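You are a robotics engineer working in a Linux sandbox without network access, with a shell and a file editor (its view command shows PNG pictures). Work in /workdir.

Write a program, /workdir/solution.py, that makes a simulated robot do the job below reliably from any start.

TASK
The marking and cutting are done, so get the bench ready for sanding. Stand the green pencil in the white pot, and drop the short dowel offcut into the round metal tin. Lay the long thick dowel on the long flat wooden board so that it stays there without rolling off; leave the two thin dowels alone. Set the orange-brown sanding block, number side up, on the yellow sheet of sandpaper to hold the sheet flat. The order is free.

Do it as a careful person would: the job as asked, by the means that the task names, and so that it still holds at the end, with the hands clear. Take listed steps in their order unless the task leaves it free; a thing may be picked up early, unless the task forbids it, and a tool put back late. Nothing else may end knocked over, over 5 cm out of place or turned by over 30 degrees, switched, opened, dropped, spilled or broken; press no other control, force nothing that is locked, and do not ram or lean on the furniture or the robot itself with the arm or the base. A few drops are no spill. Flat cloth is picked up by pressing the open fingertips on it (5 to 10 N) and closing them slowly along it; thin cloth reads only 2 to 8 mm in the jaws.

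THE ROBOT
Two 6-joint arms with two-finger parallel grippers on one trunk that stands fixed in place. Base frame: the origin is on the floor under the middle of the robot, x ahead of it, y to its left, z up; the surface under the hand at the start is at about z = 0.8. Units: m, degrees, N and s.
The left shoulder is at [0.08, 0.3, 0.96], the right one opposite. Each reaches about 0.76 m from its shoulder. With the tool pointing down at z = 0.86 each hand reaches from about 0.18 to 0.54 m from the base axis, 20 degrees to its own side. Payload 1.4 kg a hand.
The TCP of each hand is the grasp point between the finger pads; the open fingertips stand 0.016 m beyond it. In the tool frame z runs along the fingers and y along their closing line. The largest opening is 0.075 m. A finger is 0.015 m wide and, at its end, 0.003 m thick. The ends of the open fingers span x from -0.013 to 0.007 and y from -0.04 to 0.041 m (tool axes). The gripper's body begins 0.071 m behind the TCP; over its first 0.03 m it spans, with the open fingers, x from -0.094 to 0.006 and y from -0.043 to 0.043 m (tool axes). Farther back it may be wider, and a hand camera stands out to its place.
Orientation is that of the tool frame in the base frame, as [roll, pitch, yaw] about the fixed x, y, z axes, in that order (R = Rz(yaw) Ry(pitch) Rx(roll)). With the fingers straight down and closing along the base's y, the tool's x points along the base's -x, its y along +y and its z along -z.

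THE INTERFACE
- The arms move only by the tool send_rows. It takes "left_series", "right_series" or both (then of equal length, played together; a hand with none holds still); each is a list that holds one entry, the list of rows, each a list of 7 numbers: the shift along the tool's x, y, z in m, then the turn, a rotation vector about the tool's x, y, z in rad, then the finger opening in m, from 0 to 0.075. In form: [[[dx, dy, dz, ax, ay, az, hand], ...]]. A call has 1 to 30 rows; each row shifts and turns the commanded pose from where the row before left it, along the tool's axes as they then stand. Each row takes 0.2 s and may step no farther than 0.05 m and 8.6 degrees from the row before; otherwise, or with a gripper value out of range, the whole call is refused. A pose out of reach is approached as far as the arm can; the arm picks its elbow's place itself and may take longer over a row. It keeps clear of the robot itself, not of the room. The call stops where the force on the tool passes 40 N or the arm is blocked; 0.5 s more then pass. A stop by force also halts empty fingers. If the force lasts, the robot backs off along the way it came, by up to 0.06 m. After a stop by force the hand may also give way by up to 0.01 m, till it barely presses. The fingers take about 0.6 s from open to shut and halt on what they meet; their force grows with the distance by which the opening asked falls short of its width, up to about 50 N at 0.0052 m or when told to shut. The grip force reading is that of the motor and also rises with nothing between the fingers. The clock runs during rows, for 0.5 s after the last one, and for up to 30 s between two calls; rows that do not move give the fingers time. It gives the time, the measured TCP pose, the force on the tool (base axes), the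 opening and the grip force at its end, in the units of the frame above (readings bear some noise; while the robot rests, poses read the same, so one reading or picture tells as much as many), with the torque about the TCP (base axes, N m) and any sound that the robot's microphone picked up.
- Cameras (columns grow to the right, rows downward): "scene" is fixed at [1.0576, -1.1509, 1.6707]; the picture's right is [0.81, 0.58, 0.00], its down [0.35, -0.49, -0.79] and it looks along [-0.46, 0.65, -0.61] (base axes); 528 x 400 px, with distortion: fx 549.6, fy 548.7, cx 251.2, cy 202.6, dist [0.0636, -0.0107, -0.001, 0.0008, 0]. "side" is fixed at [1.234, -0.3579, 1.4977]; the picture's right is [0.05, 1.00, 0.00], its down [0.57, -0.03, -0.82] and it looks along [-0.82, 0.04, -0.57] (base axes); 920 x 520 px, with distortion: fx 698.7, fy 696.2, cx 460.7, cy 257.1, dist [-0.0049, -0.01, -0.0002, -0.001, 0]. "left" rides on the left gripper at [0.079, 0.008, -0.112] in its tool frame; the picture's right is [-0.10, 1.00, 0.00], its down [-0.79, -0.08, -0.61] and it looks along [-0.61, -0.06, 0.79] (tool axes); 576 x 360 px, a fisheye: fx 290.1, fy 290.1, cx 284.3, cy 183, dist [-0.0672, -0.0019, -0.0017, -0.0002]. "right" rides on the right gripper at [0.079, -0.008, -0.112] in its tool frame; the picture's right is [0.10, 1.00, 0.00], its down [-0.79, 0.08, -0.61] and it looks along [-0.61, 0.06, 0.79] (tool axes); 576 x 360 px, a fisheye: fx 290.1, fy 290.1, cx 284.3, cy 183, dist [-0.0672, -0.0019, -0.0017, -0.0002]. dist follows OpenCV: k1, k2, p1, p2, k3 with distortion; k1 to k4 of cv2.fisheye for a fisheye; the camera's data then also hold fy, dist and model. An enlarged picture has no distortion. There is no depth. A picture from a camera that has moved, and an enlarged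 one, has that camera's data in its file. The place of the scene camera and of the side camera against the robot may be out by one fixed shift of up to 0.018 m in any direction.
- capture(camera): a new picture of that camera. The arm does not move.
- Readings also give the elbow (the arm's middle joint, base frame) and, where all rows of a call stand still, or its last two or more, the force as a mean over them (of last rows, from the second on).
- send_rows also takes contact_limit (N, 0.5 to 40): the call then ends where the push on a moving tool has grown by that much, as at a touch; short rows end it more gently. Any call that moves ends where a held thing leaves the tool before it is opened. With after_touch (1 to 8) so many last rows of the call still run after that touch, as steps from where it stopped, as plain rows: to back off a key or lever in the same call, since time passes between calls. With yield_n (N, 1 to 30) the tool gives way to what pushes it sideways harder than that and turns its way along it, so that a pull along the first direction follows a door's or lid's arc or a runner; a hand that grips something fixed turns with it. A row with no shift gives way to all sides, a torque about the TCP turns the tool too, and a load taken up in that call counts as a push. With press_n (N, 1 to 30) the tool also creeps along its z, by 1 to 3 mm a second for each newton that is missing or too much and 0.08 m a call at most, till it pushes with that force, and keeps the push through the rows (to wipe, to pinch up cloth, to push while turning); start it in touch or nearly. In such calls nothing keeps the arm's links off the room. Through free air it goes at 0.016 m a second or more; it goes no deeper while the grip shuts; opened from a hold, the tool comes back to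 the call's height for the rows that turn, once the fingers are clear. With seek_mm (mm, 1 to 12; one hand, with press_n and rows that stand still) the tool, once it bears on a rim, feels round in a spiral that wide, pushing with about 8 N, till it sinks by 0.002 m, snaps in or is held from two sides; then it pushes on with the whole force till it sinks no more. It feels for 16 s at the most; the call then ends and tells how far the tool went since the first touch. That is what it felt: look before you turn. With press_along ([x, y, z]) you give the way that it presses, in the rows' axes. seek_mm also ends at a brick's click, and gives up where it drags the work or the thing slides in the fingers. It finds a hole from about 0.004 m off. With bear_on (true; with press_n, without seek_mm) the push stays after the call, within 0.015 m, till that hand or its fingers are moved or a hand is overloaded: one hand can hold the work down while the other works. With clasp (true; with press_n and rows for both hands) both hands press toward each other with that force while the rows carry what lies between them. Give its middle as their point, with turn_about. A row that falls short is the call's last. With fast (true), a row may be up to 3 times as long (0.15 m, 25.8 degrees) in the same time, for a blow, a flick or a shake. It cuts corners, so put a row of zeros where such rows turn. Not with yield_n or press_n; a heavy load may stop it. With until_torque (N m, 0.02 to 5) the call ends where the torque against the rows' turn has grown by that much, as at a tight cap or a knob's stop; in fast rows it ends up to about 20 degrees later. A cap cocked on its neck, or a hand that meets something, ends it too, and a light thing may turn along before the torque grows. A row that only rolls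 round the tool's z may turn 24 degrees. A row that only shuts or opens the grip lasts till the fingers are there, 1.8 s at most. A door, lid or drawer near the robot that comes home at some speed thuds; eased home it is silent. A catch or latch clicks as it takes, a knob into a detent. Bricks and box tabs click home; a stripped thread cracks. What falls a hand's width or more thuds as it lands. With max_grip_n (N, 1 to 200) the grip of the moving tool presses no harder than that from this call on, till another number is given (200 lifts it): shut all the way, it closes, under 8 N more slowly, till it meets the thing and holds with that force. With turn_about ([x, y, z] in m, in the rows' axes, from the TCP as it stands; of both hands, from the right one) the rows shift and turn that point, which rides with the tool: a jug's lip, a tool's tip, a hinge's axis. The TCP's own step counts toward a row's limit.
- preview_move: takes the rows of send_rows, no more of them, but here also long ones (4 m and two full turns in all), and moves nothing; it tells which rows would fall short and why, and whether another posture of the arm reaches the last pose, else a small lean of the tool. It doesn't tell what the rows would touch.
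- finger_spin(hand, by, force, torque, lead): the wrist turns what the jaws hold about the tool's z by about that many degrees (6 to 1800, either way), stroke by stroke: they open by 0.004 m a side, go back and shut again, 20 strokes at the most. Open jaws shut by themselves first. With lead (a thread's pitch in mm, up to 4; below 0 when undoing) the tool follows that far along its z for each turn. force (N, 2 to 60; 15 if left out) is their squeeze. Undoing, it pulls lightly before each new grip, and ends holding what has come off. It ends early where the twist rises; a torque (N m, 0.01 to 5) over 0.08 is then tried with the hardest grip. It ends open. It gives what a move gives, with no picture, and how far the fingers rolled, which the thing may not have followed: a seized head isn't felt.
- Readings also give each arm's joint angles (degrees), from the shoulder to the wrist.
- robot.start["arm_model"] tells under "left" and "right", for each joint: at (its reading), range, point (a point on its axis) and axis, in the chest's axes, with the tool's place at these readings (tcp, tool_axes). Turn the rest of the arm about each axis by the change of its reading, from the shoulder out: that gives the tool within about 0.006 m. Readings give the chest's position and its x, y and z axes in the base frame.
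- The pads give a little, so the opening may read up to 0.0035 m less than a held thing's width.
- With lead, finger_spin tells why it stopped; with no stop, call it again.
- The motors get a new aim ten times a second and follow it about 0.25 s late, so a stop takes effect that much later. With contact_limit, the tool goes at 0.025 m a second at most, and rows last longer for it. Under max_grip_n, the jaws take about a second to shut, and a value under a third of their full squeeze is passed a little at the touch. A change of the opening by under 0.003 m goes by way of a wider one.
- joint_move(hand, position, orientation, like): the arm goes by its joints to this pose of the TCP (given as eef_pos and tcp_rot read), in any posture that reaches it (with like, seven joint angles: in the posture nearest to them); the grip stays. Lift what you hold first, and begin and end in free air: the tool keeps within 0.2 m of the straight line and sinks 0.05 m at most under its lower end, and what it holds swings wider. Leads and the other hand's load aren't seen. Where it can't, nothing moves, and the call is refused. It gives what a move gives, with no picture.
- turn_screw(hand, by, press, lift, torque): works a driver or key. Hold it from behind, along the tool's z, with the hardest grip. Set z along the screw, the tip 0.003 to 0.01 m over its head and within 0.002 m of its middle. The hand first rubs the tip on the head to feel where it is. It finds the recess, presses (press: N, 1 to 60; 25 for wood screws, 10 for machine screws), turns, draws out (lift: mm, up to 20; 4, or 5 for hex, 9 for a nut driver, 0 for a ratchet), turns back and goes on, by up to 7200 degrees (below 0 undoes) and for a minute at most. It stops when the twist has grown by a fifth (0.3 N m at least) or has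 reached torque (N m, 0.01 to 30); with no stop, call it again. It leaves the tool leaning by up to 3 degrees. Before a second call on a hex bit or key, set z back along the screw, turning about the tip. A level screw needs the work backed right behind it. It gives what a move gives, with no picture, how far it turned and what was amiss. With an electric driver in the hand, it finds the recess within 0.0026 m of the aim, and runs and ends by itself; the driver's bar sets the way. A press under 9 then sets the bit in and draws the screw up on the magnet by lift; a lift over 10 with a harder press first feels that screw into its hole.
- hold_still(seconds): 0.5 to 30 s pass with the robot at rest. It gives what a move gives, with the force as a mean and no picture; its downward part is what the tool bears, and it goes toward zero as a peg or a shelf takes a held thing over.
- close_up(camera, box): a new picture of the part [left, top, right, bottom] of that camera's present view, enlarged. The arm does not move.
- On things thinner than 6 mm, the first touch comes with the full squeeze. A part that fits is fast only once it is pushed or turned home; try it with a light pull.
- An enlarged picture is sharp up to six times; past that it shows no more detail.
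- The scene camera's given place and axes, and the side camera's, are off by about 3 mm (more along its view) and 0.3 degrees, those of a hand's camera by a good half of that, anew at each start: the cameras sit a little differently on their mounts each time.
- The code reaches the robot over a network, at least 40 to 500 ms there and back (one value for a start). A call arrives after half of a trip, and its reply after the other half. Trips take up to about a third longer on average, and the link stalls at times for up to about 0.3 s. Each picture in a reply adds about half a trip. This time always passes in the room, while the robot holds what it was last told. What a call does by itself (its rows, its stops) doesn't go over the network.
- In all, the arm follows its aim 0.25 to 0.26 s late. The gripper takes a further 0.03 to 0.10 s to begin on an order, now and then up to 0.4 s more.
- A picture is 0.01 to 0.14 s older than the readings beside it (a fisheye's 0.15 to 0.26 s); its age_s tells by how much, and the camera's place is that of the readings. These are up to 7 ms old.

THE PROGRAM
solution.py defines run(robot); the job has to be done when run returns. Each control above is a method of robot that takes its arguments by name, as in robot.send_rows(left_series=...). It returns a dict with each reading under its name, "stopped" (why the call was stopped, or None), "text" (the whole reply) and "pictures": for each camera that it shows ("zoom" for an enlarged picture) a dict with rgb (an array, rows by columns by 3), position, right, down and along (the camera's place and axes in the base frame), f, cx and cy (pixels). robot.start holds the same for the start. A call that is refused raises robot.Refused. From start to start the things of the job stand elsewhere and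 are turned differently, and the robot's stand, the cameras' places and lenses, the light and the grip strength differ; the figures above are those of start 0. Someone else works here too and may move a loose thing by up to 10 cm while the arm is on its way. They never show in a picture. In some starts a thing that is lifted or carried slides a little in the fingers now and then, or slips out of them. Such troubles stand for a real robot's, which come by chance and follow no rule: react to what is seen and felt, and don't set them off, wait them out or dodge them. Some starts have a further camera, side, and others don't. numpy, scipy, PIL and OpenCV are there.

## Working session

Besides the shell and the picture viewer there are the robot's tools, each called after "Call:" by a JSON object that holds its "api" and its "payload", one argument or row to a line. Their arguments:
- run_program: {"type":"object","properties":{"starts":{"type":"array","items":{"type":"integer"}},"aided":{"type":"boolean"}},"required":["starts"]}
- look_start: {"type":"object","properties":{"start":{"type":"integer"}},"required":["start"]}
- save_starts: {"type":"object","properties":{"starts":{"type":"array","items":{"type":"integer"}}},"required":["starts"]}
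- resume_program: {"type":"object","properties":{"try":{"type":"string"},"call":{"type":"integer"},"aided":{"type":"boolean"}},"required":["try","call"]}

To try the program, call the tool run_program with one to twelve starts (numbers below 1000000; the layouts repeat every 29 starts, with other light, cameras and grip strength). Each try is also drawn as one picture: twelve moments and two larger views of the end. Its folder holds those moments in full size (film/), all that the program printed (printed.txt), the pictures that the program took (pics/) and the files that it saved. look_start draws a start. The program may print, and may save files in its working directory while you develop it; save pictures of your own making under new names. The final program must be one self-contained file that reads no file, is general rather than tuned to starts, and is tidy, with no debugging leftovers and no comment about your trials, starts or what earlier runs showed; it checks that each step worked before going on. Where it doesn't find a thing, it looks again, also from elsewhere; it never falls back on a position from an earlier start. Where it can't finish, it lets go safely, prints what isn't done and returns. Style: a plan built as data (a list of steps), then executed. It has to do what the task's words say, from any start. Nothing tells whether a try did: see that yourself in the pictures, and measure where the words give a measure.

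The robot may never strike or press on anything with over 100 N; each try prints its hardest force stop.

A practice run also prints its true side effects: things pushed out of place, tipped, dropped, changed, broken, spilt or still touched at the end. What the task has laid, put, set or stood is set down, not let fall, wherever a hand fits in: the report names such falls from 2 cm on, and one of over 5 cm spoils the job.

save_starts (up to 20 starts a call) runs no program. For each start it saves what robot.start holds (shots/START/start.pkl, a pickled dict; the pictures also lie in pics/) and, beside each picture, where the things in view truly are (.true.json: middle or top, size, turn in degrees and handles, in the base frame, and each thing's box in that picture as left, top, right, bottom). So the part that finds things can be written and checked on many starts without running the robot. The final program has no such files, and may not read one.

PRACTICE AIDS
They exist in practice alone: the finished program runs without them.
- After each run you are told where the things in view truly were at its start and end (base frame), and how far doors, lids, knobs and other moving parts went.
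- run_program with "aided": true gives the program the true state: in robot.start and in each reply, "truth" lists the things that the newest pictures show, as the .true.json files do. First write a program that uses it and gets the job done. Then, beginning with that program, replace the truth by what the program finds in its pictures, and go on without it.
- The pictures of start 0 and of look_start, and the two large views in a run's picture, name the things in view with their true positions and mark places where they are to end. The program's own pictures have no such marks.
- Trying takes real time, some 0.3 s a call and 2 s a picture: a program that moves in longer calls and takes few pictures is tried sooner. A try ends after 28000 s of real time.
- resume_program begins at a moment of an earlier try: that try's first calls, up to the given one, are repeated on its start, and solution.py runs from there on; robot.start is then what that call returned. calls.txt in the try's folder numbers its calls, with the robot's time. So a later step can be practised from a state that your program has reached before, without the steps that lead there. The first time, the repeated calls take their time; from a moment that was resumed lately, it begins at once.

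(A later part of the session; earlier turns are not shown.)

```bash
cd /workdir && wc -l parts/*.py && cat parts/10_geometry.py parts/20_robot.py
```

```text
  135 parts/10_geometry.py
   86 parts/20_robot.py
  275 parts/30_vision.py
  363 parts/40_world.py
  319 parts/50_planning.py
  157 parts/60_rig.py
  369 parts/70_job.py
 1704 total
import copy
import itertools
from collections import namedtuple

import cv2
import numpy as np
from scipy.spatial import ConvexHull
from scipy.spatial.transform import Rotation

BENCH_Z = 0.8
UP = np.array([0.0, 0.0, 1.0])


# ---------------------------------------------------------------- geometry

def unit(v):
    return v / (np.linalg.norm(v, axis=-1, keepdims=True) + 1e-12)


def turn(rotvec):
    return Rotation.from_rotvec(rotvec).as_matrix()


def rotvec(matrix):
    return Rotation.from_matrix(matrix).as_rotvec()


def heading(v):
    return np.degrees(np.arctan2(v[1], v[0]))


def toward(degrees):
    return np.array([np.cos(np.radians(degrees)), np.sin(np.radians(degrees)), 0.0])


class Pose:
    """A rigid placement, or a batch of them: position p and rotation R."""

    def __init__(self, p=(0, 0, 0), R=None):
        self.p = np.array(p, float)
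        self.R = np.eye(3) if R is None else np.array(R, float)

    def __matmul__(self, other):
        return Pose((self.R @ other.p[..., None])[..., 0] + self.p, self.R @ other.R)

    def __getitem__(self, index):
        return Pose(self.p[index], self.R[index])

    def inverse(self):
        back = self.R.swapaxes(-1, -2)
        return Pose(-(back @ self.p[..., None])[..., 0], back)

    def out(self, points):
        return points @ self.R.swapaxes(-1, -2) + (self.p if self.p.ndim == 1 else self.p[:, None])

    def into(self, points):
        return (points - self.p) @ self.R

    def shifted(self, shift):
        return Pose(self.p + shift, self.R)

    def nudged(self, delta):
        """Shifted by delta[:3] and turned about its own origin by delta[3:], in the outer axes."""
        return Pose(self.p + delta[..., :3], turn(delta[..., 3:]) @ self.R)

    def minus(self, other):
        """The nudge that takes the other pose to this one."""
        return np.r_[self.p - other.p, rotvec(self.R @ other.R.T)]


def flat_pose(x, y, z, yaw=0.0):
    return Pose((x, y, z), turn(UP * np.radians(yaw)))


class Solid:
    """A convex body: its face planes, and short pieces of its edges for outlines."""

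    def __init__(self, corners, spacing=0.006):
        corners = np.array(corners, float)
        hull = ConvexHull(corners)
        self.corners = corners[hull.vertices]
        self.middle = self.corners.mean(0)
        self.radius = np.linalg.norm(self.corners - self.middle, axis=1).max()
        self.planes = np.unique(hull.equations.round(6), axis=0)
        normals, pieces = hull.equations[:, :3], []
        for face, (triangle, neighbours) in enumerate(zip(hull.simplices, hull.neighbors)):
            for k, other in enumerate(neighbours):
                if other > face and normals[face] @ normals[other] < 0.9999:
                    a, b = corners[np.delete(triangle, k)]
                    n = int(np.ceil(np.linalg.norm(b - a) / spacing))
                    pieces += [(a + (b - a) * (i + 0.5) / n, (b - a) / n, normals[face], normals[other])
                               for i in range(n)]
        self.middles, self.spans, self.left, self.right = np.moveaxis(np.array(pieces), 1, 0)

    def gap(self, points):
        """A lower bound of each point's distance to the body, negative inside."""
        return (points @ self.planes[:, :3].T + self.planes[:, 3]).max(-1)

    def crossing(self, eye, points, margin):
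        """Where the lines from the eye (0) through the points (1) enter the body; inf if they miss."""
        rays, entry = points - eye, np.full(len(points), np.inf)
        miss = np.linalg.norm(np.cross(unit(rays), self.middle - eye), axis=1)
        near = miss < self.radius + 2 * margin
        height = self.planes[:, :3] @ eye + self.planes[:, 3] - margin
        slope = self.planes[:, :3] @ rays[near].T
        at = -height[:, None] / np.where(abs(slope) < 1e-9, 1e-9, slope)
        enter = np.where(slope < 0, at, -np.inf).max(0)
        leave = np.where(slope >= 0, at, np.inf).min(0)
        entry[near] = np.where((enter < leave) & (leave > 0), enter, np.inf)
        return entry


def box(low, high):
    return np.array(list(itertools.product(*zip(low, high))), float)


def slab(length, width, height, chamfer=0.0):
    half = np.array([length, width, height]) / 2
    return np.vstack([box(-h, h) for h in half - chamfer * (1 - np.eye(3))])


def lathe(profile, axis, sides=24):
    """Corners of a round body from (place along the axis, radius) pairs."""
    a = np.linspace(0, 2 * np.pi, sides, endpoint=False)
    rings = [np.c_[np.full(sides, s), r * np.cos(a), r * np.sin(a)] for s, r in profile]
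    return np.roll(np.vstack(rings), axis, axis=1)


def rod(length, radius, sides=24):
    return lathe([(-length / 2, radius), (length / 2, radius)], 0, sides)


def can(height, radius, sides=24):
    return lathe([(-height / 2, radius), (height / 2, radius)], 2, sides)


# ---------------------------------------------------------------- the robot's build

HANDS = ("right", "left")
SHOULDER = {"left": np.array([0.06, 0.3, 0.96]), "right": np.array([0.06, -0.3, 0.96])}
# An arm's zero posture has the upper arm upright and the forearm and tool level; places are from the shoulder.
JOINT_POINTS = np.array([[0, 0, 0], [0.02, 0, 0], [0.02, 0, 0.264], [0.265, 0, 0.324],
                         [0.339, 0, 0.324], [0.339, 0, 0.324]])
JOINT_AXES = np.eye(3)[[2, 1, 1, 1, 2, 0]]
JOINT_LOW = np.radians([-100, -60, -68, -88, -80, -118])
JOINT_HIGH = np.radians([100, 110, 85, 88, 80, 118])
TOOL_AT_ZERO = Pose((0.5053, 0, 0.28), [[0, 0, 1], [0, 1, 0], [-1, 0, 0]])
OPEN = 0.075
TIP = 0.016
CAMERA_PLACE = np.array([0.079, 0, -0.112])


def other_hand(hand):
    return HANDS[hand == HANDS[0]]


def link_poses(joints):
    """How each of the six links has moved from the zero posture."""
    moved, out = Pose(), []
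    for k, (point, axis) in enumerate(zip(JOINT_POINTS, JOINT_AXES)):
        R = turn(joints[..., k, None] * axis)
        moved = moved @ Pose(point - R @ point, R)
        out.append(moved)
    return out


def joints_for(tool):
    """Joint angles for tool poses given from the shoulder; out of reach, the elbow comes out straight."""
    wrist = tool.p - tool.R @ (TOOL_AT_ZERO.R.T @ (TOOL_AT_ZERO.p - JOINT_POINTS[5]))
    swing = np.arctan2(wrist[..., 1], wrist[..., 0])
    R = turn(-swing[..., None] * UP) @ tool.R
    pitch = np.arctan2(-R[..., 2, 2], R[..., 0, 2])
    R = turn(-pitch[..., None] * JOINT_AXES[1]) @ R
    link = JOINT_POINTS[4, 0] - JOINT_POINTS[3, 0]
    ahead = np.hypot(wrist[..., 0], wrist[..., 1]) - JOINT_POINTS[1, 0] - link * np.cos(pitch)
    above = wrist[..., 2] + link * np.sin(pitch)
    forearm = JOINT_POINTS[3] - JOINT_POINTS[2]
    a, b = JOINT_POINTS[2, 2], np.linalg.norm(forearm)
    bend = np.arccos(np.clip((ahead ** 2 + above ** 2 - a * a - b * b) / (2 * a * b), -1, 1))
    lean = np.arctan2(ahead, above) - np.arctan2(b * np.sin(bend), a + b * np.cos(bend))
    elbow = bend - np.arctan2(forearm[0], forearm[2])
    return np.stack([swing, lean, elbow, pitch - lean - elbow, np.arcsin(np.clip(R[..., 1, 2], -1, 1)),
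                     np.arctan2(R[..., 2, 1], -R[..., 2, 0])], -1)


def joint_room(joints):
    """Degrees left to the nearest joint limit."""
    return np.degrees(np.minimum(joints - JOINT_LOW, JOINT_HIGH - joints).min(-1))


def tool_axes(yaw, tilt):
    """Fingers down, then leaning by tilt toward the heading yaw, with a level closing line."""
    angles = np.stack(np.broadcast_arrays(yaw, -np.asarray(tilt, float)), -1)
    return Rotation.from_euler("ZY", angles, degrees=True).as_matrix() @ np.diag([-1.0, 1.0, -1.0])


def bar(a, b, radius):
    a, b = np.array(a, float), np.array(b, float)
    along = Rotation.align_vectors([b - a], [[1, 0, 0]])[0].as_matrix()
    return Pose((a + b) / 2, along).out(rod(np.linalg.norm(b - a), radius, 8))


def finger_part(sections, side):
    """Corners from (z, back edge, thickness) sections; the inner face is at y = 0."""
    return [(x, side * y, z) for z, back, thick in sections for x in (back, 0.007) for y in (0, thick)]


FINGER_SECTIONS = ([(TIP, -0.008, 0.003), (0.008, -0.013, 0.005), (-0.05, -0.045, 0.021)],
                   [(-0.05, -0.045, 0.021), (-0.066, -0.094, 0.023), (-0.08, -0.094, 0.023)])
FINGERS = [(side, Solid(finger_part(sections, side), 0.007)) for side in (-1, 1) for sections in FINGER_SECTIONS]
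PALM = [Solid(box((-0.094, -0.044, -0.101), (0.006, 0.044, -0.071)), 0.015),
        Solid(bar((-0.044, 0, -0.1), (-0.044, 0, -0.2), 0.032), 0.02)]
CAMERA_PARTS = [Solid(Pose((0.086, 0, -0.121), turn([0, -0.66, 0])).out(slab(0.024, 0.042, 0.024)), 0.012),
                Solid(bar((-0.02, 0, -0.13), (0.08, 0, -0.122), 0.013), 0.015)]
ARM_LINKS = [(0, Solid(bar((0, 0, -0.07), (0, 0, 0.04), 0.05), 0.04)),
             (1, Solid(bar((0.02, 0, -0.03), (0.02, 0, 0.3), 0.05), 0.04)),
             (2, Solid(bar((0.0, 0, 0.3), (0.29, 0, 0.324), 0.05), 0.04)),
             (3, Solid(box((0.235, -0.036, 0.29), (0.372, 0.036, 0.422)), 0.03))]
TRUNK = [Solid(box((-0.12, -0.43, 0.8), (0.15, 0.43, 0.895)), 1.0),
         Solid(bar((0, 0, 0.89), (0, 0, 1.8), 0.035), 1.0)]
```

```bash
cd /workdir && cat parts/30_vision.py
```

```text
# ---------------------------------------------------------------- the things and how they look

class Kind:
    """A thing's body, the part of it that shows a clear outline, and its colour class."""

    def __init__(self, corners, tone, yaws=(0.0,), shown=None, spacing=0.006, opening=OPEN, topples=False):
        self.body = Solid(corners, spacing)
        self.shown = self.body if shown is None else Solid(shown, spacing)
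        self.tone, self.turns = tone, turn(np.outer(np.radians(yaws), UP))
        if topples:
            self.turns = np.vstack([self.turns, turn(np.outer(np.radians(ANY_YAW[::4]), UP)) @ turn([0, np.pi / 2, 0])])
        self.size = np.ptp(self.body.corners, axis=0)
        self.rest = BENCH_Z + self.size[2] / 2
        middle, half = self.shown.corners.mean(0), np.ptp(self.shown.corners, axis=0) / 2
        self.core = middle + np.random.default_rng(0).uniform(-0.6, 0.6, (12, 3)) * half
        self.inset = min(0.006, half[1])
        self.long = self.size[0] > 0.5
        self.width, self.opening = self.size[1], opening
        self.dots = np.vstack([self.body.corners, self.body.middles[::1 + len(self.body.middles) // 150]])


ANY_YAW = np.arange(0, 180, 5)
LENGTHWISE = np.arange(60, 120, 1.0)
KINDS = {
    "board": Kind(slab(0.66, 0.089, 0.038, 0.002), "pale", LENGTHWISE, spacing=0.012),
    "dowel": Kind(rod(0.762, 0.016), "pale", LENGTHWISE, spacing=0.012, opening=0.048),
    "thin dowel": Kind(rod(0.914, 0.008, 12), "pale", LENGTHWISE, spacing=0.02),
    "other thin dowel": Kind(rod(0.914, 0.008, 12), "pale", LENGTHWISE, spacing=0.02),
    "pot": Kind(can(0.1, 0.039), "white"),
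    "tin": Kind(can(0.07, 0.05), "metal", shown=can(0.002, 0.05, 32) + UP * 0.034),
    "block": Kind(slab(0.12, 0.064, 0.032, 0.003), "cork", ANY_YAW),
    "sheet": Kind(slab(0.14, 0.115, 0.0005), "yellow", ANY_YAW),
    "pencil": Kind(rod(0.172, 0.004, 12), "green", ANY_YAW, shown=rod(0.133, 0.0038, 12), opening=0.024),
    "grey block": Kind(slab(0.12, 0.064, 0.032, 0.003), "white", ANY_YAW),
    "offcut": Kind(can(0.03, 0.0155), "pale", opening=0.045, topples=True),
}
BYSTANDERS = ("thin dowel", "other thin dowel", "grey block")
# Weights on (log R, log G, log B) under which a thing of each colour class stands out from the bench by about 1.
EDGE_WEIGHTS = {"pale": [(0, 0.5, 1.0)],
                "white": [(0, 0.5, 1.0), (-2, 0, 2)],
                "metal": [(-2.5, 0, 2.5), (0, 0.7, 0.7)],
                "cork": [(4, 0, -2.5), (2.5, -3, 0), (4, 0, -4), (0, -1.5, 2.5)],
                "yellow": [(1, 2, -2.4)],
                "green": [(-2, 2, 0)]}
HAND_SIGHT = 0.6  # a hand's camera shows farther things too coarsely


def apart(name, first, second):
    """How far the outline of a thing lies apart between two poses."""
    corners = KINDS[name].body.corners
    return np.linalg.norm(first.out(corners)[:, None] - second.out(corners), axis=-1).min(1).max()


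def ramp(value, low, high):
    return np.clip((value - low) / (high - low), 0, 1)


def tones_of(shade):
    """How much each pixel belongs to each colour class, from its log colour relative to the bench."""
    light, green, blue = shade[..., 1], shade[..., 1] - shade[..., 0], shade[..., 2] - shade[..., 1]
    neutral = ramp(green + blue, 0.18, 0.32)
    yellow = ramp(-blue, 0.17, 0.25) * ramp(light, 0.0, 0.2) * ramp(-green, -0.25, -0.15)
    return {"pale": ramp(light + blue, 0.22, 0.45) * ramp(-green, -0.6, -0.45),
            "white": neutral * ramp(light, -0.3, 0.1),
            "metal": neutral * ramp(-light, -0.7, -0.2),
            "yellow": yellow,
            "cork": ramp(0.4 * np.maximum(light, 0) - green - blue, 0.11, 0.2) * (1 - yellow),
            "green": ramp(green - 0.85 * np.maximum(blue, 0), 0.1, 0.25)}


def sample(image, pixels):
    """Interpolated values of an image at pixel places of any shape."""
    flat = pixels.reshape(-1, 2).astype(np.float32)
    count = len(flat)
    flat = np.vstack([flat, np.zeros((1000 - count % 1000, 2), np.float32)])
    values = cv2.remap(image, flat.reshape(-1, 1000, 2), None, cv2.INTER_LINEAR, borderMode=cv2.BORDER_REPLICATE)
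    return values.reshape(len(flat), -1)[:count].reshape(pixels.shape[:-1] + image.shape[2:])


class View:
    """One picture, with its lens and the pose (x right, y down, z along) that it was taken from."""

    def __init__(self, camera, picture):
        self.camera = camera
        self.rgb = np.asarray(picture["rgb"])
        self.focal = np.array([picture["f"], picture.get("fy", picture["f"])])
        self.centre = np.array([picture["cx"], picture["cy"]])
        self.dist = np.array(picture.get("dist", np.zeros(5)), float)
        self.fisheye = picture.get("model") == "fisheye"
        axes = np.array([picture["right"], picture["down"], picture["along"]]).T
        self.told = self.pose = Pose(picture["position"], Rotation.from_matrix(axes).as_matrix())
        self.shade = np.log(cv2.GaussianBlur(self.rgb.astype(np.float32), (0, 0), 0.6) + 8)
        self.tones, self.robot_parts, self.masks, self.moved = {}, [], {}, []
        self.seen, self.doubted = set(), set()  # things that it shows in their places, and that it speaks against

    def project(self, points):
        """Pixel places of points, and whether each is inside the picture."""
        local = self.pose.into(points)
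        across, depth, d = local[..., :2], local[..., 2:], self.dist
        if self.fisheye:
            radius = np.linalg.norm(across, axis=-1, keepdims=True) + 1e-9
            angle = np.arctan2(radius, depth)
            seen, s = (angle < 1.07) & (np.hypot(radius, depth) < HAND_SIGHT), np.minimum(angle, 1.4) ** 2
            plane = across / radius * angle * (1 + s * (d[0] + s * (d[1] + s * (d[2] + s * d[3]))))
        else:
            plane = across / np.maximum(depth, 0.01)
            s = (plane ** 2).sum(-1, keepdims=True)
            seen = (depth > 0.01) & (s < 1.5)
            plane = plane * (1 + s * (d[0] + s * (d[1] + s * d[4])) + 2 * plane @ d[[3, 2], None]) + s * d[[3, 2]]
        pixels = plane * self.focal + self.centre
        inside = (pixels > 2) & (pixels < np.array(self.rgb.shape[1::-1]) - 3)
        return pixels, seen[..., 0] & inside.all(-1)

    def pixel_slopes(self, points):
        """d pixel / d point, as (n, 2, 3)."""
        pixels = self.project(points + 1e-5 * np.eye(4, 3)[:, None])[0]
        return np.moveaxis(pixels[:3] - pixels[3], 0, -1) / 1e-5

    def hidden(self, points, placed, margin=0.002, depth=1.0):
        """Whether the line of sight to each point meets one of the placed solids before that relative depth."""
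        hidden = np.zeros(len(points), bool)
        for solid, pose in placed:
            hidden |= solid.crossing(pose.into(self.pose.p), pose.into(points), margin) < depth
        return hidden

    def covered(self, key, placed):
        """A mask of the pixels in which the placed solids appear; it is kept under the key."""
        if key not in self.masks:
            height, width = self.rgb.shape[:2]
            step = max(3, width // 200)
            grid = np.stack(np.meshgrid(np.arange(0, width, step), np.arange(0, height, step)), -1) + (step - 1) / 2
            lens = np.array([[self.focal[0], 0, self.centre[0]], [0, self.focal[1], self.centre[1]], [0, 0, 1]])
            undistort = cv2.fisheye.undistortPoints if self.fisheye else cv2.undistortPoints
            plane = undistort(grid.reshape(-1, 1, 2), lens, self.dist)[:, 0]
            rays = self.pose.out(unit(np.c_[plane, np.ones(len(plane))]))
            mask = self.hidden(rays, placed, 0.002, 3.0).reshape(grid.shape[:2])
            self.masks[key] = mask.repeat(step, 0).repeat(step, 1)[:height, :width]
        return self.masks[key]

    def bench_shade(self):
        """The bench's own log colour: the middle value of the brown pixels on the work area."""
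        grid = np.stack(np.meshgrid(np.arange(0.35, 0.8, 0.01), np.arange(-0.7, 0.3, 0.01), BENCH_Z), -1)
        pixels, seen = self.project(grid.reshape(-1, 3))
        shades = sample(self.shade, pixels[seen])
        return np.median(shades[shades[:, 0] - shades[:, 2] > 0.25], axis=0)


def silhouette(solid, pose, eye, skip_near_end=False):
    """The edge pieces on a solid's outline: their middles, their spans and the outward directions."""
    to_eye = pose.into(eye) - solid.middles
    left_seen = (solid.left * to_eye).sum(1) > 0
    on_outline = left_seen != ((solid.right * to_eye).sum(1) > 0)
    if skip_near_end:  # end grain is as dark as the bench
        on_outline &= abs(np.where(left_seen, solid.left[:, 0], solid.right[:, 0])) < 0.5
    outward = unit(np.cross(solid.spans[on_outline], to_eye[on_outline]))
    outward *= np.sign((outward * (solid.left + solid.right)[on_outline]).sum(1))[:, None]
    return pose.out(solid.middles[on_outline]), solid.spans[on_outline] @ pose.R.T, outward @ pose.R.T


class Outline:
    """The pieces of a thing's outline that a view should show, in pixels."""

    def __init__(self, view, kind, pose, in_front=(), alike=()):
        points, spans, outward = silhouette(kind.shown, pose, view.pose.p, kind.long)
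        pixels, seen = view.project(points)
        seen[seen] = ~(view.hidden(points[seen], in_front) | view.hidden(points[seen], alike, depth=np.inf))
        lengths = np.linalg.norm(spans, axis=1)
        self.share = lengths[seen].sum() / max(lengths.sum(), 1e-9)
        self.view, self.tone = view, kind.tone
        self.points, self.pixels = points[seen], pixels[seen]
        self.slopes = view.pixel_slopes(self.points)
        along = np.einsum("nij,nj->ni", self.slopes, spans[seen])
        self.normals = unit(along[:, ::-1] * [1, -1])
        self.normals *= np.sign(np.einsum("ni,nij,nj->n", self.normals, self.slopes, outward[seen]))[:, None]
        # Offsets are counted in pixels, or in steps of 0.6 mm where the picture is finer than the shapes are known.
        self.grain = np.maximum(1, 0.0006 * np.linalg.norm(self.slopes[:, 0], axis=1))[:, None]
        self.weights = np.minimum(np.linalg.norm(along, axis=1) / 10 / self.grain[:, 0], 1)

    def motion(self, origin):
        """d pixel / d nudge of the pieces about an origin, as (n, 2, 6)."""
        return np.concatenate([self.slopes, np.cross((self.points - origin)[:, None], self.slopes)], -1)

    def edges(self, reach):
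        """For each piece, the offset of the likeliest edge near it, and how clear that edge is."""
        steps = np.arange(-reach - 1.5, reach + 1.6, 0.5)
        probes = self.pixels[:, None] + steps[:, None] * (self.normals * self.grain)[:, None]
        profile = sample(self.view.shade, probes)
        drop = ((profile[:, :-4] - profile[:, 4:]) @ np.array(EDGE_WEIGHTS[self.tone]).T).max(-1)
        before, here, after, steps = drop[:, :-2], drop[:, 1:-1], drop[:, 2:], steps[3:-3]
        strength = np.where((here >= before) & (here >= after), here, 0)
        pick = np.arange(len(drop)), (np.minimum(strength, 0.6) * np.exp(-(steps / reach) ** 2)).argmax(1)
        bend = np.minimum(before - 2 * here + after, -1e-6)[pick]
        offsets = steps[pick[1]] + np.clip(0.25 * (before - after)[pick] / bend, -0.5, 0.5)
        return offsets, ramp(strength[pick], 0.1, 0.25)

    def support(self):
        """The part of the outline that has an edge right under it; a thing's foot, often in shade, counts less."""
        offsets, clear = self.edges(3)
        weights = self.weights * (0.4 + 0.6 * ramp(self.points[:, 2] - BENCH_Z, 0.005, 0.028))
        return (weights * clear * ramp(-abs(offsets), -2.0, -1.2)).sum() / (weights.sum() + 1e-9)


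def match_scores(view, kind, tone_map, pose, shifts, count=200):
    """How well the thing's colour fills its outline and ends there, for shifted copies of a pose; NaN is hidden."""
    points, spans, outward = silhouette(kind.shown, pose, view.pose.p, kind.long)
    if not len(points):  # the camera is inside the body
        return np.zeros(len(shifts))
    lengths = np.linalg.norm(spans, axis=1)
    pick = np.searchsorted(np.cumsum(lengths), (np.arange(count) + 0.5) / count * lengths.sum())
    probes = np.vstack([points[pick] - kind.inset * outward[pick], points[pick] + 0.007 * outward[pick],
                        pose.out(kind.core)])
    pixels, seen = view.project(probes + shifts[:, None])
    inside, outside, core = np.split(np.where(seen, sample(tone_map, pixels), np.nan), [count, 2 * count], axis=1)
    filled = (np.nansum(core, 1) + 0.5) / (np.isfinite(core).sum(1) + 1)
    return np.nansum(1.3 * inside - 0.3 - np.nan_to_num(outside, nan=0.4), 1) / count * np.sqrt(filled)


def search(view, kind, tone_map, low, high, height):
    """The best-matching level poses with their middles in a region, as (score, pose), best first."""
    step = max(0.006, kind.size[0] / 70)
    xs, ys = (np.arange(a, b, step) for a, b in zip(low, high))
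    places = np.stack(np.meshgrid(xs, ys, height), -1).reshape(-1, 3)
    pixels, seen = view.project(places + kind.core.mean(0))
    spread = max(1, int(0.02 * view.focal[0] / np.linalg.norm(places.mean(0) - view.pose.p)))
    likely = cv2.dilate(np.nan_to_num(tone_map), np.ones((spread, spread)))
    places = places[seen & (sample(likely, pixels) > 0.6)]
    if not len(places):
        return []
    middle = places.mean(0)
    scores = np.array([match_scores(view, kind, tone_map, Pose(middle, R), places - middle, 32) for R in kind.turns])
    scores -= 0.08 * (kind.turns[:, 2, 2, None] < 0.5)
    turns, scores, found = kind.turns[scores.argmax(0)], scores.max(0), []
    for _ in range(4):
        k = scores.argmax()
        if scores[k] < 0.1:
            break
        found.append(polish(view, kind, tone_map, Pose(places[k], turns[k])))
        scores[np.linalg.norm(places - places[k], axis=1) < 0.03] = 0
    return sorted(found, key=lambda entry: -entry[0])


def polish(view, kind, tone_map, pose):
    """The best match close to a pose, as (score, pose)."""
    yaw_step, along = np.radians(1 if kind.long else 5), flat_pose(0, 0, 0, heading(pose.R[:, 0])).R
    for step in (0.004, 0.002, 0.001):
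        grid = np.stack(np.meshgrid(np.arange(-3, 4) * max(1, kind.size[0] / 0.2), np.arange(-3, 4), 0), -1)
        shifts = step * grid.reshape(-1, 3) @ along.T
        turned = [pose.nudged(np.r_[0, 0, 0, UP * k * yaw_step * step / 0.008]) for k in (0, -1, 1)]
        scores = np.array([match_scores(view, kind, tone_map, option, shifts) for option in turned])
        k, j = np.unravel_index((scores - 0.02 * np.linalg.norm(shifts, axis=1)).argmax(), scores.shape)
        pose = turned[k].shifted(shifts[j])
    return scores[k, j], pose


def vacated(view, kind, tone_map, old, new):
    """Whether the picture shows bare the places that a thing would have left by moving from one pose to another."""
    points = old.out(kind.core)
    points = points[~view.hidden(points, [(kind.body, new)], depth=np.inf)]
    pixels, seen = view.project(points)
    tones = sample(tone_map, pixels[seen])
    tones = tones[np.isfinite(tones)]
    return len(points) < 3 or (len(tones) >= 2 and (tones > 0.5).mean() < 0.25)


def slide_search(view, kind, tone_map, pose, tool):
    """The best matches among the poses that a held thing can slide to between the pads, and swivel to as well."""
    shifts = np.stack(np.meshgrid(np.arange(-0.03, 0.031, 0.003), 0, np.arange(-0.006, 0.025, 0.003)), -1)
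    shifts = shifts.reshape(-1, 3) @ tool.R.T
    angles = np.linspace(-1, 1, 31) * min(0.6, 0.1 / kind.size[0])
    swivelled = [tool @ Pose(R=turn([0, angle, 0])) @ tool.inverse() @ pose for angle in angles]
    scores = np.array([match_scores(view, kind, tone_map, option, shifts, 60) for option in swivelled])
    scores -= 3 * np.linalg.norm(shifts, axis=1) + 0.2 * abs(angles)[:, None]
    k, j = np.unravel_index(scores.argmax(), scores.shape)
    return [pose.shifted(shifts[scores[len(angles) // 2].argmax()]), swivelled[k].shifted(shifts[j])]
```

```bash
cd /workdir && cat parts/40_world.py
```

```text
# ---------------------------------------------------------------- what is believed about the bench and the robot

WORK_AREA = (np.array([0.2, -0.85]), np.array([0.92, 0.5]))
FRESH = np.array([0.02, 0.02, 1e-4, 1e-4, 1e-4, 0.1])
SLIDING = np.array([0.006, 0.001, 0.004, 0.01, 0.1, 0.01])
HELD = np.array([0.001, 0.0005, 0.0005, 0.005, 0.008, 0.005])
JOINT_ERRORS = np.radians([0.8, 0.8, 0.8, 4, 3, 4])
BASE_ERRORS = np.array([0.014, 0.014, 0.014, 0.004, 0.008, 0.002])


class World:
    """One Gaussian estimate of the cameras' errors, the arms' calibration and the things' places."""

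    def __init__(self):
        self.mean, self.cov, self.slots = np.zeros(0), np.zeros((0, 0)), {}
        self.anchors, self.bench_shades, self.joints, self.widths = {}, {}, {}, {}
        self.loads = dict.fromkeys(HANDS)  # (name, tool pose in the thing's frame)
        self.inside = {}  # things that were let go in a vessel
        self.origins = {}  # where things were taken from
        self.astray = set(KINDS)  # things that may be far from where they are believed
        self.sightings = {name: [] for name in KINDS}  # for each picture, (pose, merit) of what looked like it
        for key in ("picture", *KINDS):
            self.define(key, FRESH)
        self.define("shift", [0.01] * 3)
        for camera in ("scene", "side"):
            self.define(camera, [0.003] * 3 + [0.004] * 3)
        for hand in HANDS:
            self.define((hand, "joints"), JOINT_ERRORS)
            self.define((hand, "base"), BASE_ERRORS)
            self.define((hand, "mount"), [0.001] * 3 + [0.002] * 3)

    def define(self, key, sigma, axes=None):
        """Start a group of unknowns anew, with these standard deviations (along axes, for a nudge)."""
        if key not in self.slots:
            self.slots[key] = slice(len(self.mean), len(self.mean) + len(sigma))
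            self.mean, self.cov = np.pad(self.mean, (0, len(sigma))), np.pad(self.cov, (0, len(sigma)))
        slot = self.slots[key]
        spread = np.diag(sigma) if axes is None else np.kron(np.eye(2), axes) * sigma
        self.mean[slot], self.cov[slot], self.cov[:, slot] = 0, 0, 0
        self.cov[slot, slot] = spread @ spread.T

    def loosen(self, key, sigma):
        self.cov[self.slots[key], self.slots[key]] += np.diag(np.square(sigma))

    def value(self, key):
        return self.mean[self.slots[key]]

    # things

    def put(self, name, pose, sigma=FRESH, axes=None):
        self.anchors[name] = pose
        self.define(name, sigma, axes)

    def release(self, name, pose):
        """Believe a pose only vaguely, in the ways that the thing can move: on its support, or between the pads."""
        holder = self.holder(name)
        self.put(name, pose, *((SLIDING, self.tool(holder).R) if holder else (FRESH,)))

    def holder(self, name):
        return next((hand for hand, load in self.loads.items() if load and load[0] == name), None)

    def take_hold(self, hand, name):
        self.loads[hand] = name, self.pose(name).inverse() @ self.tool(hand)

    def lose_hold(self, hand):
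        """The load has left the fingers and lies on what is below it. Returns its name."""
        name, self.loads[hand] = self.loads[hand][0], None
        pose = self.pose(name)
        height = KINDS[name].rest + KINDS["board"].size[2] * self.over_board(pose, 0.0)
        self.put(name, flat_pose(*pose.p[:2], height, heading(pose.R[:, 0])))
        return name

    def forget(self, name):
        self.anchors.pop(name, None)
        self.lose_track(name)

    def lose_track(self, name):
        self.astray.add(name)
        self.sightings[name] = []

    def knows(self, name):
        return name in self.anchors

    def pose(self, name):
        return self.anchors[name].nudged(self.value(name))

    def bodies(self, without=()):
        return [(KINDS[name].body, self.pose(name)) for name in self.anchors if name not in (*without, "sheet")]

    # arms

    def move_arm(self, hand, joints, width):
        self.joints[hand], self.widths[hand] = joints, width
        if self.loads[hand]:
            name, grip = self.loads[hand]
            self.put(name, self.tool(hand) @ grip.inverse(), HELD, self.tool(hand).R)

    def base(self, hand):
        return Pose(SHOULDER[hand]).nudged(self.value((hand, "base")))

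    def links(self, hand, joints):
        return [self.base(hand) @ link for link in link_poses(joints + self.value((hand, "joints")))]

    def tool(self, hand, joints=None):
        """Where the tool truly is at these joint readings (by default the latest)."""
        return self.links(hand, self.joints[hand] if joints is None else joints)[5] @ TOOL_AT_ZERO

    def reach(self, hand, tool):
        """The joint readings at which the tool truly is at this pose."""
        return joints_for(self.base(hand).inverse() @ tool) - self.value((hand, "joints"))

    def arm_parts(self, hand, joints=None, width=None):
        """The arm as placed solids: fingers, palm, camera, links."""
        links = self.links(hand, self.joints[hand] if joints is None else joints)
        tool, half = links[5] @ TOOL_AT_ZERO, (self.widths[hand] if width is None else width) / 2
        return ([(solid, tool @ Pose((0, side * half, 0))) for side, solid in FINGERS]
                + [(solid, tool) for solid in PALM + CAMERA_PARTS] + [(solid, links[k]) for k, solid in ARM_LINKS])

    # pictures

    def place_view(self, view):
        """Set the view's pose and what it sees of the robot; returns d pose / d unknowns."""
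        slopes, hand = np.zeros((6, len(self.mean))), view.camera
        slopes[:, self.slots["picture"]] = np.eye(6)
        if hand in HANDS:
            joints = self.joints[hand]
            mount = (Pose(SHOULDER[hand]) @ link_poses(joints)[5] @ TOOL_AT_ZERO).inverse() @ view.told
            tool = self.tool(hand)
            pose = tool @ mount.nudged(self.value((hand, "mount")))
            for k, link in enumerate(self.links(hand, joints)):
                axis = link.R @ JOINT_AXES[k]
                slopes[:, self.slots[hand, "joints"].start + k] = np.r_[
                    np.cross(axis, pose.p - link.out(JOINT_POINTS[k])), axis]
            slopes[:, self.slots[hand, "base"]] = np.block([[np.eye(3), np.cross(pose.p - SHOULDER[hand], np.eye(3))],
                                                            [np.zeros((3, 3)), np.eye(3)]])
            slopes[:, self.slots[hand, "mount"]] = np.kron(np.eye(2), tool.R)
        else:
            pose = view.told.nudged(self.value(view.camera)).shifted(self.value("shift"))
            slopes[:, self.slots[view.camera]] = np.eye(6)
            slopes[:3, self.slots["shift"]] = np.eye(3)
        view.pose = pose.nudged(self.value("picture"))
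        view.robot_parts = [(solid, Pose()) for solid in TRUNK]
        for other in HANDS:
            view.robot_parts += self.arm_parts(other)[:len(FINGERS) + len(PALM) if other == hand else None]
        return slopes

    def outline(self, view, name):
        others = [n for n in self.anchors if n not in (name, "sheet")]
        alike = [n for n in others if KINDS[n].tone == KINDS[name].tone and {n, name} != {"dowel", "board"}]
        placed = {n: (KINDS[n].body, self.pose(n)) for n in others}
        return Outline(view, KINDS[name], self.pose(name), view.robot_parts + list(placed.values()),
                       [placed[n] for n in alike])

    def align(self, view, seed):
        """Coarse step for a view whose pose is still vague: try many poses against the things' colours."""
        random, start = np.random.default_rng(seed), self.mean.copy()
        for scale, tries in ((1.0, 3000), (0.4, 1000), (0.15, 1000)):
            slopes = self.place_view(view)
            outlines = [self.outline(view, name) for name in self.anchors]
            spread = slopes @ self.cov @ slopes.T
            nudges = random.multivariate_normal(np.zeros(6), spread * scale ** 2, tries)
            moves = [-np.einsum("pij,nj->npi", o.motion(view.pose.p)[::2], nudges) for o in outlines]
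            if not any(move.size for move in moves):
                return
            blur = np.clip(np.concatenate(moves, 1).std() / 3, 1.5, 6)
            total = nudges + slopes @ (self.mean - start)
            scores = -0.15 * (total @ np.linalg.inv(spread) * total).sum(1)
            for outline, move in zip(outlines, moves):
                tone_map = cv2.GaussianBlur(view.tones[outline.tone], (0, 0), blur)
                pixels, step = outline.pixels[::2] + move, blur * outline.normals[::2]
                weights = outline.weights[::2] / (0.5 + outline.weights.sum() / 40)
                scores += (sample(tone_map, pixels - step) - sample(tone_map, pixels + step)) @ weights
            gain = self.cov @ slopes.T @ np.linalg.inv(spread)
            for name in self.anchors:
                gain[self.slots[name]] = 0
            self.mean = self.mean + gain @ nudges[np.argsort(-scores)[:3]].mean(0)

    def fit(self, view, names, prior, reaches):
        """Move the estimate till the named things' outlines lie on the picture's edges; returns its covariance."""
        prior_weight = np.linalg.inv(self.cov)
        weight = prior_weight
        for reach in reaches:
            view_slopes, rows, offsets, weights = self.place_view(view), [], [], []
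            for name in names:
                outline = self.outline(view, name)
                across = (outline.normals / outline.grain)[:, None]
                row = -(across @ outline.motion(view.pose.p))[:, 0] @ view_slopes
                row[:, self.slots[name]] += (across @ outline.motion(self.pose(name).p))[:, 0]
                offset, clear = outline.edges(reach)
                rows.append(row)
                offsets.append(offset)
                weights.append(clear * outline.weights / (1 + outline.weights.sum() / 40))
            if not rows:
                break
            rows, offsets, weights = (np.concatenate(part) for part in (rows, offsets, weights))
            step = np.zeros(len(self.mean))
            for _ in range(4):
                trust = weights / (1 + ((offsets - rows @ step) / (reach / 2.5)) ** 2) ** 2
                weight = prior_weight + rows.T @ (rows * trust[:, None])
                step = np.linalg.solve(weight, rows.T @ (trust * offsets) + prior_weight @ (prior - self.mean))
            self.mean = self.mean + step
        self.place_view(view)
        return np.linalg.inv(weight)

    def agreement(self, view):
        """How well the outlines of the things on the bench lie on edges; a view with few of them scores less."""
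        outlines = [self.outline(view, name) for name in self.anchors if not self.holder(name)]
        weights = np.sqrt([outline.weights.sum() for outline in outlines])
        return weights @ [outline.support() for outline in outlines] / (weights.sum() + 2)

    def register(self, view, prior, tries):
        """Find the view's pose from that many coarse starts. Returns the agreement of the best, which is kept."""
        results = []
        for seed in range(tries):
            self.mean = prior.copy()
            self.align(view, seed)
            self.fit(view, list(self.anchors), prior, (8, 5, 3, 2))
            results.append((self.agreement(view), self.mean))
        agreement, self.mean = max(results, key=lambda result: result[0])
        self.place_view(view)
        return agreement

    def recalibrate(self, view, prior, agreement):
        """Register a hand's view as if its arm were little known; that is kept only if it fits far better."""
        saved = self.mean.copy(), self.cov.copy()
        self.loosen((view.camera, "joints"), JOINT_ERRORS / 2)
        self.loosen((view.camera, "base"), BASE_ERRORS)
        if self.register(view, prior, 3) < max(0.7, agreement + 0.15):
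            self.mean, self.cov = saved
            self.place_view(view)

    def tone_map(self, view, name):
        """The thing's colour class in a view, NaN where the robot or another thing is."""
        covered = view.covered("robot", view.robot_parts)
        for other in self.anchors.keys() - {name, "sheet"}:
            covered = covered | view.covered(other, [(KINDS[other].body, self.pose(other))])
        return np.where(covered, np.nan, view.tones[KINDS[name].tone]).astype(np.float32)

    def merit(self, view, name, tone_map):
        """How well the believed pose fits the picture: by its edges alone, and together with its colour."""
        outline = self.outline(view, name)
        support = outline.support() * (outline.share > 0.2)
        colour = match_scores(view, KINDS[name], tone_map, self.pose(name), np.zeros((1, 3)))[0]
        return support, support * (0.7 + 0.3 * ramp(outline.share, 0.2, 0.7)) + colour

    def over_board(self, pose, margin):
        """Whether the middle of a thing is over the board, that far inside its long edges."""
        reach = KINDS["board"].size[:2] / 2 - margin
        return self.knows("board") and (abs(self.pose("board").into(pose.p)[:2]) < reach).all()

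    def candidates(self, view, name, tone_map):
        """Poses in which a loose thing may be, going by its colour."""
        kind, (low, high) = KINDS[name], WORK_AREA
        if name not in self.astray:
            middle = self.pose(name).p[:2]
            low, high = np.maximum(low, middle - 0.14), np.minimum(high, middle + 0.14)
        found = search(view, kind, tone_map, low, high, kind.rest)
        if name != "board":
            found = [(score, pose) for score, pose in found if not self.over_board(pose, -0.3 * kind.width)]
        if name == "dowel" and self.knows("board") and name in self.astray:
            middle = self.pose("board").p[:2]
            on_top = search(view, kind, tone_map, middle - 0.1, middle + 0.1, kind.rest + KINDS["board"].size[2])
            found += [(score, pose) for score, pose in on_top if self.over_board(pose, 0.0)]
        return [pose for score, pose in found if score > 0.25]

    def backing(self, name, pose):
        """How much earlier pictures speak for a small stray thing being in this pose."""
        if name not in self.astray or KINDS[name].long:
            return 0.0
        pose = pose.shifted(-self.value("shift"))
        return sum(max((merit for other, merit in sighted if apart(name, other, pose) < 0.018), default=0.0)
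                   for sighted in self.sightings[name])

    def rival(self, view, name):
        """A pose that explains the pictures clearly better than the one believed, or None."""
        kind, tone_map, holder = KINDS[name], self.tone_map(view, name), self.holder(name)
        if holder == view.camera and kind.width < 0.05:  # from there, a slim thing's swivel does not show
            return None
        best, starts, to_beat, old, sighted = None, [], 0.0, None, []
        margin = 0.06 if kind.long else 0.2
        if self.knows(name):
            old = self.pose(name)
            starts = [old]
            to_beat = self.merit(view, name, tone_map)[1] + self.backing(name, old) + margin
        if holder:
            starts += slide_search(view, kind, tone_map, old, self.tool(holder))
        else:
            starts += self.candidates(view, name, tone_map)
        saved = self.mean.copy(), self.cov.copy(), dict(self.anchors)
        for start in starts:
            self.release(name, start)
            self.fit(view, [name], self.mean.copy(), (5, 3, 2))
            pose, (support, merit) = self.pose(name), self.merit(view, name, tone_map)
            fits = support > 0.6 and merit > 0.85
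            if fits and not (holder or name in self.astray or vacated(view, kind, tone_map, old, pose)):
                view.doubted.add(name)
            elif fits:
                sighted.append((pose.shifted(-self.value("shift")), merit))
                merit += self.backing(name, pose) - (8 * apart(name, old, pose) if holder else 0)
                if merit > to_beat:
                    best = pose
                to_beat = max(to_beat, merit + margin * (start is old and not (holder or name in self.astray)))
            self.mean, self.cov, self.anchors = (part.copy() for part in saved)
            self.place_view(view)
        self.sightings[name].append(sighted)
        return best

    def patch_area(self, view, name, hue):
        """The area in the middle of a thing's top, or of a vessel's mouth, that stands out in this hue."""
        kind, step = KINDS[name], 0.002
        grid = np.stack(np.meshgrid(*[np.arange(-0.05, 0.05, step)] * 2, kind.size[2] / 2), -1).reshape(-1, 3)
        points = self.pose(name).out(grid[np.hypot(grid[:, 0], grid[:, 1]) < kind.width / 2 - 0.008])
        pixels, seen = view.project(points)
        seen &= ~view.hidden(points, view.robot_parts + self.bodies([name]), 0.006)
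        if seen.mean() < 0.4:
            return 0.0
        values = sample(view.shade, pixels[seen]) @ hue
        return (values > np.median(values) + 0.11).sum() * step ** 2

    def observe(self, camera, picture, wanted=()):
        """Take in a picture: register it, follow the known things and seek the wanted ones. Returns the view."""
        view = View(camera, picture)
        self.define("picture", [7e-4] * 3 + [2e-3] * 3 if camera in HANDS else [2e-4] * 6)
        for name in self.anchors:
            self.loosen(name, [4e-4, 4e-4, 0, 0, 0, 2e-4 / KINDS[name].size[0]])
        if camera in HANDS:
            self.loosen((camera, "base"), [5e-4] * 3 + [0] * 3)
            self.loosen((camera, "joints"), [7e-4] * 6)
        self.place_view(view)
        first = camera not in self.bench_shades
        if first:
            self.bench_shades[camera] = view.bench_shade()
        view.tones = tones_of(view.shade - self.bench_shades[camera])
        prior = self.mean.copy()
        if self.anchors:
            agreement = self.register(view, prior, 6 if first else 1)
            if camera in HANDS and agreement < 0.65:
                self.recalibrate(view, prior, agreement)
        from_above = view.pose.R[2, 2] < -0.35  # a level view has glare and little depth
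        outlines = {name: self.outline(view, name) for name in self.anchors
                    if from_above and name not in (*wanted, *BYSTANDERS) and not self.holder(name)}
        doubtful = [name for name, outline in outlines.items() if outline.share > 0.4 and outline.support() < 0.35]
        for name in (*wanted, *doubtful):
            pose = self.rival(view, name)
            if pose is not None:
                view.moved.append(name)
                view.masks.pop(name, None)
                self.release(name, pose)
                prior[self.slots[name]] = 0
        if view.moved:
            self.fit(view, list(self.anchors), prior, (5, 3))
        outlines = {name: self.outline(view, name) for name in self.anchors}
        view.share = {name: outline.share for name, outline in outlines.items()}
        view.support = {name: outline.support() for name, outline in outlines.items()}
        view.seen = {name for name in outlines if view.support[name] > 0.5 and view.share[name] > 0.15}
        view.doubted |= {name for name in outlines if view.support[name] < 0.4 and view.share[name] > 0.15}
        self.cov = self.fit(view, [name for name in outlines if view.support[name] > 0.4], prior, (3, 2))
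        self.astray -= {name for name in view.seen if KINDS[name].long or self.backing(name, self.pose(name)) > 2}
        for name in view.seen:
            if self.holder(name):
                self.take_hold(self.holder(name), name)
        return view
```

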